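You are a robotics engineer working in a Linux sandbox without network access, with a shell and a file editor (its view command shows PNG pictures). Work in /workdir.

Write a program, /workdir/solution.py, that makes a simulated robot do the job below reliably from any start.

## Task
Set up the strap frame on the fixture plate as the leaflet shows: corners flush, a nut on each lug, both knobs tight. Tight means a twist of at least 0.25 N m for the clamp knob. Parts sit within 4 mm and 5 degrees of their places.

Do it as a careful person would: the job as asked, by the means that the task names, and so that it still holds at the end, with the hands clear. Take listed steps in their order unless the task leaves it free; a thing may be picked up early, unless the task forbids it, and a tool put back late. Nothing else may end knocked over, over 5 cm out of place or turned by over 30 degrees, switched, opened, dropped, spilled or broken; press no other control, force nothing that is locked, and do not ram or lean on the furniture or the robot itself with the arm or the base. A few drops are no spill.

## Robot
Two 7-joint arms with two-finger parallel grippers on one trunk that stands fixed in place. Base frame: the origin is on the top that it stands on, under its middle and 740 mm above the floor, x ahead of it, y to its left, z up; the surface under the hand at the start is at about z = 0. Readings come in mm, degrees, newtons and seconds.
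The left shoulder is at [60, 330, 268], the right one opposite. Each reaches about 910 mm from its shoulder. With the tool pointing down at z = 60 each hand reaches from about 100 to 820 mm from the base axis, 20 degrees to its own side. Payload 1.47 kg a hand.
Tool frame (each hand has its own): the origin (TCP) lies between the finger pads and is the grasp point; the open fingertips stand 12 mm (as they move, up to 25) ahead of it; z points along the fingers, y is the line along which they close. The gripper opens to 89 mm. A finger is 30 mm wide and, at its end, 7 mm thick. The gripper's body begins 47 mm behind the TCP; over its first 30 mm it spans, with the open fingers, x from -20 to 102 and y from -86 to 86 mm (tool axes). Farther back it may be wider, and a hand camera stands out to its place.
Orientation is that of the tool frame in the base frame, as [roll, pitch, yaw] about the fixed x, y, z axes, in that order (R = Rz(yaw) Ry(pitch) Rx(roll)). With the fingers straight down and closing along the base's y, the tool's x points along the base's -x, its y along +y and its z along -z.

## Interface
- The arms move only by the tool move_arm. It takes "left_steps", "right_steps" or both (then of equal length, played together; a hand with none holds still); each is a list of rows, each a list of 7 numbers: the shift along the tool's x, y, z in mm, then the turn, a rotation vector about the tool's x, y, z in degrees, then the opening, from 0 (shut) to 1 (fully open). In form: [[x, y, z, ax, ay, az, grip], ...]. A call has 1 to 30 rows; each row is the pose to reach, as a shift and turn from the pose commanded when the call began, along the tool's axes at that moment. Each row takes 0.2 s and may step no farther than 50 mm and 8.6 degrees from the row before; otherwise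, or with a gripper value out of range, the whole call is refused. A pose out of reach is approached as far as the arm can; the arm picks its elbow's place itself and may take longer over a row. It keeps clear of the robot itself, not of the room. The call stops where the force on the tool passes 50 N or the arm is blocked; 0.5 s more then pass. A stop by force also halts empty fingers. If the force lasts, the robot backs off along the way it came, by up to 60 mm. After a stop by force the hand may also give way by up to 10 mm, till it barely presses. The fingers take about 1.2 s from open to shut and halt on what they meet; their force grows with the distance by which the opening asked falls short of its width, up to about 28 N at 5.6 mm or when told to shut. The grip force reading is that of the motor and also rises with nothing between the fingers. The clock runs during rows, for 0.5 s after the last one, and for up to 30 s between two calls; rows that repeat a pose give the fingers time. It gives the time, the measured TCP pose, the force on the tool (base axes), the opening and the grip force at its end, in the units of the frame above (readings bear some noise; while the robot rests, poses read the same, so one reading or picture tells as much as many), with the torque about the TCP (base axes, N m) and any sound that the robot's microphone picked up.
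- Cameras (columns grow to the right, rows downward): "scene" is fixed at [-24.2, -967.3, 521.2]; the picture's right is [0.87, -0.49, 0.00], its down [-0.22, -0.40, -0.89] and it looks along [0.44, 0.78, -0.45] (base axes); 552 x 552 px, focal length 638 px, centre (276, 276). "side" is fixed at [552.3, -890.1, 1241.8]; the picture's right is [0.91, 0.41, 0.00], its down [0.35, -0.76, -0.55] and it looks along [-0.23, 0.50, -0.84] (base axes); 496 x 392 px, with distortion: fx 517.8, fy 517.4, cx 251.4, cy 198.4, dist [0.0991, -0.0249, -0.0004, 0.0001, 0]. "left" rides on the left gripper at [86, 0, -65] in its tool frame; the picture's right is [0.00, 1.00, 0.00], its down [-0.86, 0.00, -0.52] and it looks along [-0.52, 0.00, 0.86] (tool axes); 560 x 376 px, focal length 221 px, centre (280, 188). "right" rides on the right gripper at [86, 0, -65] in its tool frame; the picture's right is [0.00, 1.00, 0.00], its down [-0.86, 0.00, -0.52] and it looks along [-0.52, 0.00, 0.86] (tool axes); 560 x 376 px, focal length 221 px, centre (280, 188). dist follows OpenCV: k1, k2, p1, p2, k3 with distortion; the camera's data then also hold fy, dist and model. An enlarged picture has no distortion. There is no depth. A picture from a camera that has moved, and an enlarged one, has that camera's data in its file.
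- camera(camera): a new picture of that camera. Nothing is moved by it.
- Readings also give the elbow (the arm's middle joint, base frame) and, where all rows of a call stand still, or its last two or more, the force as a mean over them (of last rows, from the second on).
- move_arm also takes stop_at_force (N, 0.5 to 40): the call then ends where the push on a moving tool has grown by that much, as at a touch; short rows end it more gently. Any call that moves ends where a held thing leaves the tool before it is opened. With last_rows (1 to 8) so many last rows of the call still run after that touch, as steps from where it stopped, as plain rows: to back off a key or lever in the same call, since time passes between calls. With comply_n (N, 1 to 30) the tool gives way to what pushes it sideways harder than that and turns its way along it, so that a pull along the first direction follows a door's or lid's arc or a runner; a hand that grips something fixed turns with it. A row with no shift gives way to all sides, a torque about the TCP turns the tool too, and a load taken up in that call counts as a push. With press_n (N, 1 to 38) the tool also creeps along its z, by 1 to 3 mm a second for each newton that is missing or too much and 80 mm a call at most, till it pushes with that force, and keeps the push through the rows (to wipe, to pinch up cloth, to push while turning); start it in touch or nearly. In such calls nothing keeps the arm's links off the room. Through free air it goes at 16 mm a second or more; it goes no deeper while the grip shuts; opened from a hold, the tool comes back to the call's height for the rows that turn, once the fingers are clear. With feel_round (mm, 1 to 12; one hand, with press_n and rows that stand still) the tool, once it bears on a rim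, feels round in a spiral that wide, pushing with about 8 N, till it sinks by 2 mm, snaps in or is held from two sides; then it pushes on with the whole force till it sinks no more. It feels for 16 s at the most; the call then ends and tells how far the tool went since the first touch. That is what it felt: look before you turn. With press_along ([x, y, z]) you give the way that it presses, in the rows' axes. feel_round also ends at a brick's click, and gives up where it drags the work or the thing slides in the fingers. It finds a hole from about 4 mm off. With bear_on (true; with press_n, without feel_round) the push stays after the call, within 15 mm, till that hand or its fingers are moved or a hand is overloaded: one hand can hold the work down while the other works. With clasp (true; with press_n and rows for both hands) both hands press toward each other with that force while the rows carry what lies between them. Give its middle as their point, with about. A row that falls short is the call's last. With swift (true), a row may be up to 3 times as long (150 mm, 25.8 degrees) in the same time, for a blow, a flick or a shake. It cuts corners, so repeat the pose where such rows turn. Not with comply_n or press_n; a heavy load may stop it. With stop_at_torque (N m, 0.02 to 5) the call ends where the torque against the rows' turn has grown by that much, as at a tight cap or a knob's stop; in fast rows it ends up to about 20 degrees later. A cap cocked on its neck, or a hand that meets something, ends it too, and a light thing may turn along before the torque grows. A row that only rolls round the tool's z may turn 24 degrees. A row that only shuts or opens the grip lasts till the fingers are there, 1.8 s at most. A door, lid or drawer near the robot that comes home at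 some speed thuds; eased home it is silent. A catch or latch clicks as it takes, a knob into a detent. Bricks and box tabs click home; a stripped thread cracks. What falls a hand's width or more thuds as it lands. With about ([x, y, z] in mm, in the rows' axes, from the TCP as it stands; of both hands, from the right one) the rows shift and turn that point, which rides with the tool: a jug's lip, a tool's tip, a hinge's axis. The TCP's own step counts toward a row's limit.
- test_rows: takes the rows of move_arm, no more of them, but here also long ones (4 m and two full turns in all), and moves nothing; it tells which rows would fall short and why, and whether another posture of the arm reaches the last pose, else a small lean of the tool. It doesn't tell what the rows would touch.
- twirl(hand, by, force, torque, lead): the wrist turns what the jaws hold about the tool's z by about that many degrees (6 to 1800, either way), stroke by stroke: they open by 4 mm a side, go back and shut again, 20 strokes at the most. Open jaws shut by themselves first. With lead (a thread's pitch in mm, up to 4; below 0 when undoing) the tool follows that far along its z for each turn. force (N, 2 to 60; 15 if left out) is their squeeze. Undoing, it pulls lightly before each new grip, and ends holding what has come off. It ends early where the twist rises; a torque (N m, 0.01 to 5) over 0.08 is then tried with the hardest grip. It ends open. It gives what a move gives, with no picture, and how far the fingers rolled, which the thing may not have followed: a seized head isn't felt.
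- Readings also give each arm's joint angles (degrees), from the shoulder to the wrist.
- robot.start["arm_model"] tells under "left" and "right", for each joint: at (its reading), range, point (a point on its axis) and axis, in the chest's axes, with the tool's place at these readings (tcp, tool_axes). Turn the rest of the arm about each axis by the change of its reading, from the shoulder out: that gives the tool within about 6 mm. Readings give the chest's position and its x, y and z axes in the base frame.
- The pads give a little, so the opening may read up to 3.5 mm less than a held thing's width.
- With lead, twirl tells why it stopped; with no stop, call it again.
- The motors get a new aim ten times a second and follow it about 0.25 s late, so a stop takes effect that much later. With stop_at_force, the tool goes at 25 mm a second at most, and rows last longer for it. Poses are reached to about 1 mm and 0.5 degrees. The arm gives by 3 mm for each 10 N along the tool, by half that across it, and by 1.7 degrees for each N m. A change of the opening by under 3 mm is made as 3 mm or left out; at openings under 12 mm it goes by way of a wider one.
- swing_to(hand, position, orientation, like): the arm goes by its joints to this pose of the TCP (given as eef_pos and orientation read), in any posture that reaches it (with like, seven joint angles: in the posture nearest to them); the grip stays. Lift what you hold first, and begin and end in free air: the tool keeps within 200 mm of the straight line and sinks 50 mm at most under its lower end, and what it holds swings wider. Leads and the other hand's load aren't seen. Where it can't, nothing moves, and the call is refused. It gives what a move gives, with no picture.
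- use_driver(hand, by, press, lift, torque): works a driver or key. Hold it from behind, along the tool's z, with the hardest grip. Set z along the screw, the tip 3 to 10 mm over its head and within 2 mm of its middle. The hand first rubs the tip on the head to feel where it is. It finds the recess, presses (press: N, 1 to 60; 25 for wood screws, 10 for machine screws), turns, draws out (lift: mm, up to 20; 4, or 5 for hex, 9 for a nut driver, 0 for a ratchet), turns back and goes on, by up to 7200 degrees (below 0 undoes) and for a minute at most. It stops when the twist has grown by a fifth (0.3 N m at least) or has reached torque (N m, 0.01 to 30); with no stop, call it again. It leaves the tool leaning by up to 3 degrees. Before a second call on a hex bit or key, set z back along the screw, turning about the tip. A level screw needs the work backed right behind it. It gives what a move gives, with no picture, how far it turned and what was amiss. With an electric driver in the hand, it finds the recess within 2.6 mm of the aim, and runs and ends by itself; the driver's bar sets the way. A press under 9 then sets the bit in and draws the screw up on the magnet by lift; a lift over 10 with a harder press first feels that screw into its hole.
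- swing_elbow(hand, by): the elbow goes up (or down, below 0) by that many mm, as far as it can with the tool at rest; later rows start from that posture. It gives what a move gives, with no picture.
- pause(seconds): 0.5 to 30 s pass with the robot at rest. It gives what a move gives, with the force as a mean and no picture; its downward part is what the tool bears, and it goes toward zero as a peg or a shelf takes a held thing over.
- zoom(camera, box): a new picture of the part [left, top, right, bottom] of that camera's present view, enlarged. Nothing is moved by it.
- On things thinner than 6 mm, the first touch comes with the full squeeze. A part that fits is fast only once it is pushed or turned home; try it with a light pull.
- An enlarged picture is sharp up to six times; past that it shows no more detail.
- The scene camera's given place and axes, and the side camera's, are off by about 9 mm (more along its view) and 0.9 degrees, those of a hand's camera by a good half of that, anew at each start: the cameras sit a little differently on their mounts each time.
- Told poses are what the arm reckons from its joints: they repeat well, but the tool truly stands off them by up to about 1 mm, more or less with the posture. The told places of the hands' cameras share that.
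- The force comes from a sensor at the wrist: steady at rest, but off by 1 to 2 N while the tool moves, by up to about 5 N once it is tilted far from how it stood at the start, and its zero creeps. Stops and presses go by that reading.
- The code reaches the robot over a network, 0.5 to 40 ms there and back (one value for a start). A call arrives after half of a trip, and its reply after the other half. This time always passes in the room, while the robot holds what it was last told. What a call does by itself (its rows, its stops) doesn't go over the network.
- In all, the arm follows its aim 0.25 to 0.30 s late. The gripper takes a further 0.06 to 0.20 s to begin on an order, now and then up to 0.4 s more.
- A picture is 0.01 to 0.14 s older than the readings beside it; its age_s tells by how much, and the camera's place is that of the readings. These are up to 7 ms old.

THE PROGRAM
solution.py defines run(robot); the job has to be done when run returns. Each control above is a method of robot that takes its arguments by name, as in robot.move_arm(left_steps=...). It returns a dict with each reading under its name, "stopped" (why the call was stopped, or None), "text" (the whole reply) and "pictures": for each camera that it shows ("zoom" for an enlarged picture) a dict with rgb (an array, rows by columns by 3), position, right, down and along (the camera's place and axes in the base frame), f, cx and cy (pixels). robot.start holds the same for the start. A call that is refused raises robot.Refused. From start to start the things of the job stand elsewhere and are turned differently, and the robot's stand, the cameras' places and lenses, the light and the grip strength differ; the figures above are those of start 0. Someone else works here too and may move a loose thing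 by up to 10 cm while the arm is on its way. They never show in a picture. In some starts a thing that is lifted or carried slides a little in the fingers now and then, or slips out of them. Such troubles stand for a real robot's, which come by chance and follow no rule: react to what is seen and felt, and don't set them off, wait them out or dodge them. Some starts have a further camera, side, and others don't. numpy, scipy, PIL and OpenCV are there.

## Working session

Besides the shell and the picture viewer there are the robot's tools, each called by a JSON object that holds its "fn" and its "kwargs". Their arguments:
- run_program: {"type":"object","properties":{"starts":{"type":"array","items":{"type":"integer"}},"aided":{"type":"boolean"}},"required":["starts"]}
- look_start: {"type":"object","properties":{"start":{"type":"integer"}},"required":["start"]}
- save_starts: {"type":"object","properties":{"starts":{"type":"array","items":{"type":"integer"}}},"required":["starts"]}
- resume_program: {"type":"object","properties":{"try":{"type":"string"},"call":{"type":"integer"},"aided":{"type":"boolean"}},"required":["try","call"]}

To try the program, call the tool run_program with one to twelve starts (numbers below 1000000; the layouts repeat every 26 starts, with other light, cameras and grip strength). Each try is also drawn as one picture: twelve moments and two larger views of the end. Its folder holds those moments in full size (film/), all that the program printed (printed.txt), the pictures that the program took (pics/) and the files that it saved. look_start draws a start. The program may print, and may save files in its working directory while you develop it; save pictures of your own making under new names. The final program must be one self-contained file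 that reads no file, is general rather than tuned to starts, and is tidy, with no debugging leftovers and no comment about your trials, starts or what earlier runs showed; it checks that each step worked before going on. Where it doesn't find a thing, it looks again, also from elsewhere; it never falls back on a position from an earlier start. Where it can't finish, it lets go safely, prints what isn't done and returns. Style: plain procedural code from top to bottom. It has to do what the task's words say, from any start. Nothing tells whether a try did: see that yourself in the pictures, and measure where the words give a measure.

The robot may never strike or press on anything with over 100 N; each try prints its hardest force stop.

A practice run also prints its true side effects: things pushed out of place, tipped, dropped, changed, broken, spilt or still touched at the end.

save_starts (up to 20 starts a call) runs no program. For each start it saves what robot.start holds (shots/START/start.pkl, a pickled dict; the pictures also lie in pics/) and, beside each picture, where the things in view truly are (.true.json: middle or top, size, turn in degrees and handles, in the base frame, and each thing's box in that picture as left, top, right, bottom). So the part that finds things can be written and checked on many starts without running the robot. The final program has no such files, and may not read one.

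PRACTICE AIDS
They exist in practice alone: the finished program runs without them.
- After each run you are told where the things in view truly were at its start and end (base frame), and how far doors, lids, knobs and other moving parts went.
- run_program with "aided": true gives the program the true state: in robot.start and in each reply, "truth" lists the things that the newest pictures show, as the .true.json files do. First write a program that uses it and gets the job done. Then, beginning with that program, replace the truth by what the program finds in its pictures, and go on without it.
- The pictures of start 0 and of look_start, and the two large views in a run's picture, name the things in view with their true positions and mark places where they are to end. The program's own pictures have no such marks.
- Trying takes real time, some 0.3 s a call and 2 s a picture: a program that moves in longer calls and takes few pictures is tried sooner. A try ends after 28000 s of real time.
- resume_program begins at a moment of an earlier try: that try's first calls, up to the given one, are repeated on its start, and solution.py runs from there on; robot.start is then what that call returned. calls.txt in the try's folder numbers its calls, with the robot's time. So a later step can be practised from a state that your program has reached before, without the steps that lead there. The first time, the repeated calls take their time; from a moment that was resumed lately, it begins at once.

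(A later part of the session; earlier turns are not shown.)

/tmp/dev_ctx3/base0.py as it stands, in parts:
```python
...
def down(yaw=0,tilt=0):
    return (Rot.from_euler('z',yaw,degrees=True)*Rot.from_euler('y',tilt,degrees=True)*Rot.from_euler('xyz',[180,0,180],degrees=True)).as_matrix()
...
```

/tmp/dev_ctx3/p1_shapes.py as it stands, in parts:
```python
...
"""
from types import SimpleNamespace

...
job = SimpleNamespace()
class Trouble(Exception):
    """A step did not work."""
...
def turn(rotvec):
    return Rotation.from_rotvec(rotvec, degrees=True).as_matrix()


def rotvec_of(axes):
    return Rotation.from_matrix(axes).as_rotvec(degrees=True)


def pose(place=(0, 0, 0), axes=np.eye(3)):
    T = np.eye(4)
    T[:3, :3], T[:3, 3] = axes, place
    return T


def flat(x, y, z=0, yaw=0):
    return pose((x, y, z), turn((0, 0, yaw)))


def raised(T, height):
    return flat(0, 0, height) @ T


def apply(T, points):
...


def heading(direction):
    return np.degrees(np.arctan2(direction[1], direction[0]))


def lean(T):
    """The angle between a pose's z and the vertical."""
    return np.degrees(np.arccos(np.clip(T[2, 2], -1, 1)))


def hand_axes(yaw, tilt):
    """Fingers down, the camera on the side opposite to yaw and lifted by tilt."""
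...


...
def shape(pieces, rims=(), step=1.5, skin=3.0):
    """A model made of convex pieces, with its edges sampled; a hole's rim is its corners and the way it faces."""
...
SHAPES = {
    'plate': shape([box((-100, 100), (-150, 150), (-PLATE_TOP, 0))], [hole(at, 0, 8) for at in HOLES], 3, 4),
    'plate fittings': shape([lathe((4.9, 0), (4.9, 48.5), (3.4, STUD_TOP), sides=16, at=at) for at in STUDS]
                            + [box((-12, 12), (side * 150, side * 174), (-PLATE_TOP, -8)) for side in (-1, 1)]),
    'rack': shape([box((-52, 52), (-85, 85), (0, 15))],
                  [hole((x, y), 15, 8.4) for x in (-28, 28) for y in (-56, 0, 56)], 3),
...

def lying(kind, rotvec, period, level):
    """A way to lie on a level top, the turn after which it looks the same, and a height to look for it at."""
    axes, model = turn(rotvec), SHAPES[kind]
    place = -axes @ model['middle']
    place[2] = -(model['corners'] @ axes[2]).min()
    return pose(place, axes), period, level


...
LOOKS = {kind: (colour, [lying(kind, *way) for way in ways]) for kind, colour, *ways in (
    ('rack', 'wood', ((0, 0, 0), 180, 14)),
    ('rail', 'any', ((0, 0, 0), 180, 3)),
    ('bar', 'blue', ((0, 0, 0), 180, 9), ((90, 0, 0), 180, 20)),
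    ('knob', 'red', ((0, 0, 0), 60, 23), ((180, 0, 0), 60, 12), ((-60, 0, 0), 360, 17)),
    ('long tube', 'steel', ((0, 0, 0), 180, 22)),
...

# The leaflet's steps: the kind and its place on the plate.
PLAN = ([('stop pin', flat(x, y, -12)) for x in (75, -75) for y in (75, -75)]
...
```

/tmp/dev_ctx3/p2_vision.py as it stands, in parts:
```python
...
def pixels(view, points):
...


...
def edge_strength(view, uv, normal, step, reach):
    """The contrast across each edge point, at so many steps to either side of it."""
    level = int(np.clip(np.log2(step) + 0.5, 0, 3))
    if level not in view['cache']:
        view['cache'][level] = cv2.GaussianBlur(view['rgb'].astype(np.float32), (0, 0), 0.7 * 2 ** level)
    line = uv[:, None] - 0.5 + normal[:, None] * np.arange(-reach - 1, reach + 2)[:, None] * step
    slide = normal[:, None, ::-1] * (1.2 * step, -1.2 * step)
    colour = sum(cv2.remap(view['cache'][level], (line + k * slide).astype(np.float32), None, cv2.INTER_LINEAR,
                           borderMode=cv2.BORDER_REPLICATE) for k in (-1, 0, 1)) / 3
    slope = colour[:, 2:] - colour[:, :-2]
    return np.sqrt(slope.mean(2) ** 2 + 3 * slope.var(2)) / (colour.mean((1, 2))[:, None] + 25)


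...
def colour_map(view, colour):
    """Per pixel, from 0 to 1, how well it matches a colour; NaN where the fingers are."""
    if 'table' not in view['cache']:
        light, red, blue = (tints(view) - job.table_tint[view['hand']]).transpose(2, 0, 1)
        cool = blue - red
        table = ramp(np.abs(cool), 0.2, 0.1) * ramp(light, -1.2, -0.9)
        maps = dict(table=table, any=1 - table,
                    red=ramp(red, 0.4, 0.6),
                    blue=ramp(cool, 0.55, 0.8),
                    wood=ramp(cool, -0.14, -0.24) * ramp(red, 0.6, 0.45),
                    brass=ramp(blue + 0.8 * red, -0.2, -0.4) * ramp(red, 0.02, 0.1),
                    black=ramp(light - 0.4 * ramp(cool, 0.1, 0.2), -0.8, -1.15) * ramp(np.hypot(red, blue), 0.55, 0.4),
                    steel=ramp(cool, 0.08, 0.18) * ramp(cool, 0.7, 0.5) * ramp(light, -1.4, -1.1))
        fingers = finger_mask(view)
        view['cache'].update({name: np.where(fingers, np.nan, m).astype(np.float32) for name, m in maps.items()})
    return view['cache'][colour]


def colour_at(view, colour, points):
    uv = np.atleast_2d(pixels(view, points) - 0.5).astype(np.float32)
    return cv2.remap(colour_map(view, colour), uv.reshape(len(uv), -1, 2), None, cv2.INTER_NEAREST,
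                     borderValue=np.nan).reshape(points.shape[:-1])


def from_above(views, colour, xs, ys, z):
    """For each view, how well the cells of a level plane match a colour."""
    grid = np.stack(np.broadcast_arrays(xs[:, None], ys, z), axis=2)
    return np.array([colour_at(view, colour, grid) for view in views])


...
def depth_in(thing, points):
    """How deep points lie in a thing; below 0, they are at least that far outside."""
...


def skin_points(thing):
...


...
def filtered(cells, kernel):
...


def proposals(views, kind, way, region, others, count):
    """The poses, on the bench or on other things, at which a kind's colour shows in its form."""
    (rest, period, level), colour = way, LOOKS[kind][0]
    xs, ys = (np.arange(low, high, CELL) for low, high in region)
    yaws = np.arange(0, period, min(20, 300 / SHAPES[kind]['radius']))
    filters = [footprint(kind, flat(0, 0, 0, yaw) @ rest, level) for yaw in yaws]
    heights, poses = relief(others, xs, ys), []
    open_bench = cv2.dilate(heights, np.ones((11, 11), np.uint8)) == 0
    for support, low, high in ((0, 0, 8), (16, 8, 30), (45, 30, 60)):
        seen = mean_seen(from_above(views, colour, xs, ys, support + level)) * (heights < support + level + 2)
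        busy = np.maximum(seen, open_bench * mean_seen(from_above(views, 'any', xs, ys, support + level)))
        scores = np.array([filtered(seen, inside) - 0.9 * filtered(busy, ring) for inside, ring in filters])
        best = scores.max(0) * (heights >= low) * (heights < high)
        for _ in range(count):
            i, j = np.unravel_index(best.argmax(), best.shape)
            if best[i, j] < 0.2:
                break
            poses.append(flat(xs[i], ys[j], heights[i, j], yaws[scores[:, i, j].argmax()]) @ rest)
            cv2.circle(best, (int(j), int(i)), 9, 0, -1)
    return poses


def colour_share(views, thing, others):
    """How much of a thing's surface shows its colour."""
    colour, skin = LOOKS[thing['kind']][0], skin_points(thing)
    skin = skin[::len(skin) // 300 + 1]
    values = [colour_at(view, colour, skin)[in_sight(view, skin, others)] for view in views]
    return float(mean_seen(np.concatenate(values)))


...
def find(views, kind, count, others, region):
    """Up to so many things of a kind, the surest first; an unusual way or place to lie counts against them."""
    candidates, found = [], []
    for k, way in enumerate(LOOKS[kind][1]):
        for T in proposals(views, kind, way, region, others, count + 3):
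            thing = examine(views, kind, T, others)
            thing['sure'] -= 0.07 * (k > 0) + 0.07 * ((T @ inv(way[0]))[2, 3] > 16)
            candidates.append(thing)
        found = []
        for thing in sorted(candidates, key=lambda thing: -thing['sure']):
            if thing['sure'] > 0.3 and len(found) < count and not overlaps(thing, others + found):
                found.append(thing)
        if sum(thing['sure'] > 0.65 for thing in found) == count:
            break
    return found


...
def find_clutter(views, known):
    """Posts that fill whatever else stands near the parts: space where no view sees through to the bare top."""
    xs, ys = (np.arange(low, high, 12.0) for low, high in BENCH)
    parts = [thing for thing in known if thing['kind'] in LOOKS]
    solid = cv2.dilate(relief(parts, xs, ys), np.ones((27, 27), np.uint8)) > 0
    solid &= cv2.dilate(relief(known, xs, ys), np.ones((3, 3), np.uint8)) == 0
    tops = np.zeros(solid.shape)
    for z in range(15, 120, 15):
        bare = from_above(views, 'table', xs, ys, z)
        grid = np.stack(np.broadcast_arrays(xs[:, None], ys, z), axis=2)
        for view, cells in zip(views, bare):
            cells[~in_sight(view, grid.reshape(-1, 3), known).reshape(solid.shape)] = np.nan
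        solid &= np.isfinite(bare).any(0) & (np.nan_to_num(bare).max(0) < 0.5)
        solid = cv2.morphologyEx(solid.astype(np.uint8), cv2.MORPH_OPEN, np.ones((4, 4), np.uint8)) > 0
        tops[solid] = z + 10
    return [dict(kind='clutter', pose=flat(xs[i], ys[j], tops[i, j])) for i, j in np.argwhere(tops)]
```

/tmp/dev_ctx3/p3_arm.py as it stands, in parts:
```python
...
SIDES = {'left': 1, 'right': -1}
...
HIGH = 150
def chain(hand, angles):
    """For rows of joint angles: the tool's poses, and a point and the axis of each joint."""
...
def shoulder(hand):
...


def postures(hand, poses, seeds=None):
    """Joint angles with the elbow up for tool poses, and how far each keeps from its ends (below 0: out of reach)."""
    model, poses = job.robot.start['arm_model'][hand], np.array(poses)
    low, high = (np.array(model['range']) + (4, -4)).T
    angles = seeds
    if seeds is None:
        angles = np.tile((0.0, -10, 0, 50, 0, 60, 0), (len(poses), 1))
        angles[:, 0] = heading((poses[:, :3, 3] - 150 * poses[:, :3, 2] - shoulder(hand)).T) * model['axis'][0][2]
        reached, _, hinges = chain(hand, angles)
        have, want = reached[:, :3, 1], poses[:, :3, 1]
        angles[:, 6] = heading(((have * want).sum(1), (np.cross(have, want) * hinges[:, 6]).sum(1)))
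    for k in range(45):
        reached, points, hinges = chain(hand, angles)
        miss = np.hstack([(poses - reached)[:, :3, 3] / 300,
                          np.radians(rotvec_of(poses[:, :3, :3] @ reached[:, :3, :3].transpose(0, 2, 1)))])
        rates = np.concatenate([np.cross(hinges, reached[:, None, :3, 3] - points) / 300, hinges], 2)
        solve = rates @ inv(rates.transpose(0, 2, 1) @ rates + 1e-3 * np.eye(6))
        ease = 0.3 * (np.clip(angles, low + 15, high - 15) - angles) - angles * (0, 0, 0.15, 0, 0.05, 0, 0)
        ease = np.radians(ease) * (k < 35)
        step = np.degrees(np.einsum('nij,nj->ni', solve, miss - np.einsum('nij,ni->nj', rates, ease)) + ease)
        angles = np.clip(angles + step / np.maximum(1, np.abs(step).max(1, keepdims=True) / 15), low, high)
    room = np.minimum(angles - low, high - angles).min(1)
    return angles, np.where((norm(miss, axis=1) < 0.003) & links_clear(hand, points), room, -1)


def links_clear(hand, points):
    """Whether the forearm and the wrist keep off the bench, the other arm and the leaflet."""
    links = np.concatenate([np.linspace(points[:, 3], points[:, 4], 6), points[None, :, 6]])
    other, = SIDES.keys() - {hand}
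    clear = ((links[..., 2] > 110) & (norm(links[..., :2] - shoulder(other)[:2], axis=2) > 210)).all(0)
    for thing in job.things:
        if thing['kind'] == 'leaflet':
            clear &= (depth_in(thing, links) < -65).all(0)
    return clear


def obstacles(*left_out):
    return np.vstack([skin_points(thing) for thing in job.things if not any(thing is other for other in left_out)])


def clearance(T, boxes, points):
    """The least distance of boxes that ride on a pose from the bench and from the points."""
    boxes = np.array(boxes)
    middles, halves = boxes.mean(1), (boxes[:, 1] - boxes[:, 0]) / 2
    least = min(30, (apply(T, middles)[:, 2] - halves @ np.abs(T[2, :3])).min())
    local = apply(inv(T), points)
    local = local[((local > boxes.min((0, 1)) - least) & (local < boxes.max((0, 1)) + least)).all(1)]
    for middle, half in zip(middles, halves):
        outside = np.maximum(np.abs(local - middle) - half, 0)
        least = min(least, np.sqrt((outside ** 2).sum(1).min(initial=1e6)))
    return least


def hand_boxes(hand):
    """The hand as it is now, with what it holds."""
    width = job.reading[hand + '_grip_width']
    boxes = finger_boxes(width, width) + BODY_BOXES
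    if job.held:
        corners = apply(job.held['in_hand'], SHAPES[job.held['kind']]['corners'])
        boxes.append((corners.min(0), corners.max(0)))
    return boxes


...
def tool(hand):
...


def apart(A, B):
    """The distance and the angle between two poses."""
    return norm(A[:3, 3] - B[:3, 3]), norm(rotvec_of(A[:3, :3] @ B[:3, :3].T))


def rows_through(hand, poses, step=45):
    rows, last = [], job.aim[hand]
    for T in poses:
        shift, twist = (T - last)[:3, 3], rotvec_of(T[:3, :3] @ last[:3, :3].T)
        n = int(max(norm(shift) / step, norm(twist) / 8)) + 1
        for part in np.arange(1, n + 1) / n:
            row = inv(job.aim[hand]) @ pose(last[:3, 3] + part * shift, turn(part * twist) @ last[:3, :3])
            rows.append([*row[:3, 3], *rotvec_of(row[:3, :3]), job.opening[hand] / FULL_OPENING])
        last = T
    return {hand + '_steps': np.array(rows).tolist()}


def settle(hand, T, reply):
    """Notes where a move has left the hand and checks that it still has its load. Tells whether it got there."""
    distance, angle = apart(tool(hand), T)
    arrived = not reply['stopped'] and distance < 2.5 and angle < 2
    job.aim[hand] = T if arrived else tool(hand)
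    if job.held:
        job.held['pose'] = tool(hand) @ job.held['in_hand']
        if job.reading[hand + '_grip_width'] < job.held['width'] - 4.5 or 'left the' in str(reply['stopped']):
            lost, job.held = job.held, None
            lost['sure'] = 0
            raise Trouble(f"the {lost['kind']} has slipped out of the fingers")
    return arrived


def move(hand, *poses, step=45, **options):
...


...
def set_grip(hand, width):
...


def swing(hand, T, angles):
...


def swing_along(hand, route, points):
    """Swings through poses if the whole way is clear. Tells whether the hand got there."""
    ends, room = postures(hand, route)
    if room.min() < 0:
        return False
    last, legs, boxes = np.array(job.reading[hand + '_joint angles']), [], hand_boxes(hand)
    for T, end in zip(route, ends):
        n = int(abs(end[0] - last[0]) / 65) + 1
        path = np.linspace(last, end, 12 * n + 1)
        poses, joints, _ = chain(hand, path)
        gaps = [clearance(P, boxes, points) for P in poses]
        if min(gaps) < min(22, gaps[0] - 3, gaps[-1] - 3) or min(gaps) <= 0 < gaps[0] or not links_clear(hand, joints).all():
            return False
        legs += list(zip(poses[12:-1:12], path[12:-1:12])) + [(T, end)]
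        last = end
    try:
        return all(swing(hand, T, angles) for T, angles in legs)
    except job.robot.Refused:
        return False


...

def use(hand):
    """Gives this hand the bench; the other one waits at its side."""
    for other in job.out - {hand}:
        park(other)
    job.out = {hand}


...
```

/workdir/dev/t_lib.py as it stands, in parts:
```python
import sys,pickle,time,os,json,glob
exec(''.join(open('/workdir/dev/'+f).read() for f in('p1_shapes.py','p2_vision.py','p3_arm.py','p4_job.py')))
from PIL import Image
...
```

```bash
cd /workdir/dev && python - <<'E'
import re
def sub(f,a,b,n=1):
    s=open(f).read(); assert s.count(a)>=1,(f,a[:60]); open(f,'w').write(s.replace(a,b) if n==0 else s.replace(a,b,n))
def between(f,a,b,new):
    s=open(f).read(); i=s.index(a); j=s.index(b,i); open(f,'w').write(s[:i]+new+s[j:])
# ---- p1
sub('p1_shapes.py','from types import SimpleNamespace','from itertools import combinations\nfrom types import SimpleNamespace')
between('p1_shapes.py','def lying(kind','# The leaflet','''def lying(kind, rotvec, period, level, slack=0):
    """A way to lie on a level top. After the period's turn it looks the same, at the level's height it is
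    looked for, and let go within the slack's angle of it, it falls into it."""
    axes, model = turn(rotvec), SHAPES[kind]
    place = -axes @ model['middle']
    place[2] = -(model['corners'] @ axes[2]).min()
    return SimpleNamespace(pose=pose(place, axes), period=period, level=level, slack=slack)


COLOURS = {'rack': 'wood', 'rail': 'any', 'bar': 'blue', 'knob': 'red', 'stop pin': 'black', 'locating pin': 'brass'}

# For each kind, in the order in which they are looked for: the ways that it can lie, the fitted way first.
WAYS = {kind: [lying(kind, *way) for way in ways] for kind, *ways in (
    ('rack', ((0, 0, 0), 180, 14)),
    ('rail', ((0, 0, 0), 180, 3)),
    ('bar', ((0, 0, 0), 180, 9, 56), ((90, 0, 0), 180, 20)),
    ('knob', ((0, 0, 0), 60, 23, 12), ((-55, 0, 0), 360, 17, 28), ((90, 0, 0), 360, 19), ((180, 0, 0), 60, 12, 20)),
    ('long tube', ((0, 0, 0), 180, 22, 30)),
    ('stop pin', ((0, 0, 0), 1, 36, 5), ((0, 90, 0), 360, 13, 25), ((180, 0, 0), 1, 27, 12)),
    ('locating pin', ((0, 0, 0), 1, 11, 8), ((0, 99.7, 0), 360, 6, 40)),
    ('lug', ((0, 0, 0), 180, 5, 60)),
    ('short tube', ((0, 0, 0), 180, 22, 30), ((0, 90, 0), 90, 68)),
    ('washer', ((0, 0, 0), 1, 4, 60)),
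    ('nut', ((0, 0, 0), 60, 8, 56), ((90, 0, 0), 180, 9)))}

''')
sub('p1_shapes.py','''def heading(direction)''','''def backed(T, distance):
    """A tool's pose moved up, square to the line on which the fingers close."""
    way = (0, 0, 1) - T[2, 1] * T[:3, 1]
    return pose(distance * way / norm(way)) @ T


def apart(A, B):
    """The distance and the angle between two poses."""
    return norm(A[:3, 3] - B[:3, 3]), norm(rotvec_of(A[:3, :3] @ B[:3, :3].T))


def heading(direction)''')
sub('p1_shapes.py','''np.clip(T[2, 2], -1, 1)''','''np.clip(T[..., 2, 2], -1, 1)''')
# ---- p2
sub('p2_vision.py','''    level = int(np.clip(np.log2(step) + 0.5, 0, 3))
    if level not in view['cache']:
        view['cache'][level] = cv2.GaussianBlur(view['rgb'].astype(np.float32), (0, 0), 0.7 * 2 ** level)
''','''    level = int(np.clip(np.log2(step) + 0.5, 0, 3))
    if 'pyramid' not in view['cache']:
        pyramid = view['cache']['pyramid'] = [cv2.GaussianBlur(view['rgb'].astype(np.float32), (0, 0), 0.7)]
        for _ in range(3):
            pyramid.append(cv2.pyrDown(pyramid[-1]))
''')
sub('p2_vision.py','''cv2.remap(view['cache'][level], (line + k * slide).astype(np.float32), None, cv2.INTER_LINEAR,
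                           borderMode''','''cv2.remap(view['cache']['pyramid'][level], np.float32((line + k * slide) / 2 ** level), None,
                           cv2.INTER_LINEAR, borderMode''')
sub('p2_vision.py','''"""Per pixel, from 0 to 1, how well it matches a colour; NaN where the fingers are."""''','''"""Per pixel, from 0 to 100, how well it matches a colour; -1 where the fingers are."""''')
sub('p2_vision.py','''np.where(fingers, np.nan, m).astype(np.float32) for''','''np.int8(np.where(fingers, -1, 100 * m)) for''')
between('p2_vision.py','def colour_at','def from_above','''def colour_at(view, colour, points):
    """From 0 to 1, how well points match a colour; NaN where they are not in the picture."""
    uv = np.float32(pixels(view, points) - 0.5)
    match = cv2.remap(colour_map(view, colour), uv.reshape(len(uv), -1, 2), None, cv2.INTER_NEAREST, borderValue=-1)
    return np.where(match < 0, np.nan, np.float32(match) / 100).reshape(points.shape[:-1])


''')
sub('p2_vision.py','''    (rest, period, level), colour = way, LOOKS[kind][0]
''','''    rest, period, level, colour = way.pose, way.period, way.level, COLOURS.get(kind, 'steel')
''')
sub('p2_vision.py',"LOOKS[thing['kind']][0]","COLOURS.get(thing['kind'], 'steel')")
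sub('p2_vision.py',"LOOKS[kind][1]","WAYS[kind]")
sub('p2_vision.py',"inv(way[0])","inv(way.pose)")
sub('p2_vision.py',"in LOOKS]","in WAYS]")
sub('p2_vision.py','''        scores = np.array([filtered(seen, inside) - 0.9 * filtered(busy, ring) for inside, ring in filters])
''','''        scores = np.array([np.float16(filtered(seen, inside) - 0.9 * filtered(busy, ring)) for inside, ring in filters])
''')
sub('p2_vision.py',"best = scores.max(0) * (","best = np.float32(scores.max(0)) * (")
# ---- p3
between('p3_arm.py','def links_clear','def hand_boxes','''def links_clear(hand, points):
    """Whether the forearm and the wrist keep off the bench, the other arm and the tall things."""
    links = np.concatenate([np.linspace(points[:, 3], points[:, 4], 6), points[None, :, 6]])
    other, = SIDES.keys() - {hand}
    clear = ((links[..., 2] > 110) & (norm(links[..., :2] - shoulder(other)[:2], axis=2) > 175)).all(0)
    for thing in job.things:
        if thing['kind'] in ('leaflet', 'stand'):
            clear &= (depth_in(thing, links) < -65).all(0)
    return clear


def all_but(*left_out):
    return [thing for thing in job.things if not any(thing is other for other in left_out)]


def obstacles(*left_out):
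    points = np.vstack([skin_points(thing) for thing in all_but(*left_out)])
    return np.asfortranarray(points[points[:, 2] > 1])


def clearance(T, boxes, points, bench=0):
    """The least distance of boxes that ride on a pose from the points and from the bench, up to 30."""
    boxes = np.array(boxes)
    middles, halves = boxes.mean(1), (boxes[:, 1] - boxes[:, 0]) / 2
    centres, spans = apply(T, middles), halves @ np.abs(T[:3, :3].T)
    low, high = (centres - spans).min(0), (centres + spans).max(0)
    least = min(30, low[2] - bench)
    if least > 0:
        local = apply(inv(T), points[((points > low - least) & (points < high + least)).all(1)])
        local = local[((local > boxes.min((0, 1)) - least) & (local < boxes.max((0, 1)) + least)).all(1)]
        outside = np.maximum(np.abs(local - middles[:, None]) - halves[:, None], 0)
        least = min(least, np.sqrt(np.einsum('ijk,ijk->ij', outside, outside).min(initial=1e6)))
    return least


''')
between('p3_arm.py','def apart(','def rows_through','')
sub('p3_arm.py',"< job.held['width'] - 4.5 or","< max(job.held['width'] - 4.5, 0.6) or")
between('p3_arm.py','def swing_along','def use(hand)','''def clear_swing(hand, start, end, points):
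    """Poses and joint angles along a swing between two postures. None if something is in its way."""
    path = np.linspace(start, end, 12 * (int(abs(end[0] - start[0]) / 65) + 1) + 1)
    (poses, joints, _), boxes = chain(hand, path), hand_boxes(hand)
    fouls = ~links_clear(hand, joints)
    if fouls[fouls.argmin():].any():
        return None
    gaps = [clearance(P, boxes, points) for P in poses]
    if min(gaps) < min(22, gaps[0] - 3, gaps[-1] - 3) or min(gaps[2:]) <= 0:
        return None
    return list(zip(poses[12:-1:12], path[12:-1:12]))


def aloft(hand, T, part):
    """The pose that lies this part of the way from T to the open space over the bench, fingers down."""
    out = (np.clip(T[0, 3], 290, 400), T[1, 3]) - shoulder(hand)[:2]
    place = (*shoulder(hand)[:2] + out / norm(out) * np.clip(norm(out), 320, 540), 350)
    righting = np.degrees(np.cross(T[:3, 2], (0, 0, -1)))
    return pose(T[:3, 3] + part * (place - T[:3, 3]), turn(part * righting) @ T[:3, :3])


def travel(hand, T):
    """Takes a hand through free air to a pose, by as few stops as it can. Tells whether it got there."""
    here, points, legs, refusals = tool(hand), obstacles(job.held), {}, 0
    out = T[:2, 3] + here[:2, 3] - 2 * shoulder(hand)[:2]
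    stops = [here, raised(here, 90), aloft(hand, here, 0.45), aloft(hand, here, 1),
             pose((*shoulder(hand)[:2] + 380 * out / norm(out), 350), hand_axes(heading(out) + 180, 0)),
             aloft(hand, T, 1), aloft(hand, T, 0.45), raised(T, 90), T]
    angles, room = postures(hand, stops)
    angles[0] = job.reading[hand + '_joint angles']

    def leg(a, b):
        if (a, b) not in legs:
            legs[a, b] = clear_swing(hand, angles[a], angles[b], points) if room[b] >= 0 else None
        return legs[a, b]

    for between in (picked for n in range(5) for picked in combinations(range(1, 8), n)):
        route = list(zip((0, *between), (*between, 8)))
        if room[8] < 0 or refusals > 2 or apart(tool(hand), here)[0] > 5:
            break
        if all(leg(a, b) is not None for a, b in route):
            try:
                return all(swing(hand, *stop) for a, b in route for stop in leg(a, b) + [(stops[b], angles[b])])
            except job.robot.Refused:
                refusals += 1
    return False


def overhead(T):
    """The pose in free air from which a hand comes down to T."""
    rise, back = max(0, HIGH - T[2, 3]), -T[:2, 2]
    return flat(*back * 0.6 * rise * min(1, 0.5 / max(norm(back), 0.01))) @ backed(T, rise)


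def rise(hand):
    """Straight up off the work, then on into free air."""
    T = job.aim[hand]
    if T[2, 3] < 120:
        move(hand, backed(T, min(50, HIGH - T[2, 3])), overhead(T), step=25)


def park(hand):
    rise(hand)
    set_grip(hand, 0)
    side = SIDES[hand]
    rest = pose(shoulder(hand) + (0, side * 440, -8), hand_axes(-10 * side, 0))
    if not (travel(hand, rest) or travel(hand, rest)):
        raise Trouble(f'the {hand} arm has no way to its rest')


''')
sub('p3_arm.py','''    for k in range(45):
        reached''','''    for k in range(45):
        reached''')
E
grep -n "LOOKS" p*.py | grep -v p4_; python - <<'E'
exec(''.join(open('/workdir/dev/'+f).read() for f in('p1_shapes.py','p2_vision.py','p3_arm.py')))
m=np.int8([[1,2],[3,-1]]); print(cv2.remap(m,np.float32([[[0,0],[5,5],[1,1]]]),None,cv2.INTER_NEAREST,borderValue=-1))
print({k:len(v['skin']) for k,v in SHAPES.items()})
E
```

```text
[[ 1 -1 -1]]
{'plate': 16448, 'plate fittings': 2008, 'rack': 8950, 'rail': 7476, 'leaflet': 2926, 'column': 6448, 'stand': 3688, 'clutter': 340, 'stop pin': 1165, 'locating pin': 844, 'long tube': 3768, 'short tube': 1614, 'lug': 1502, 'nut': 394, 'bar': 1838, 'washer': 546, 'knob': 1487}
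```

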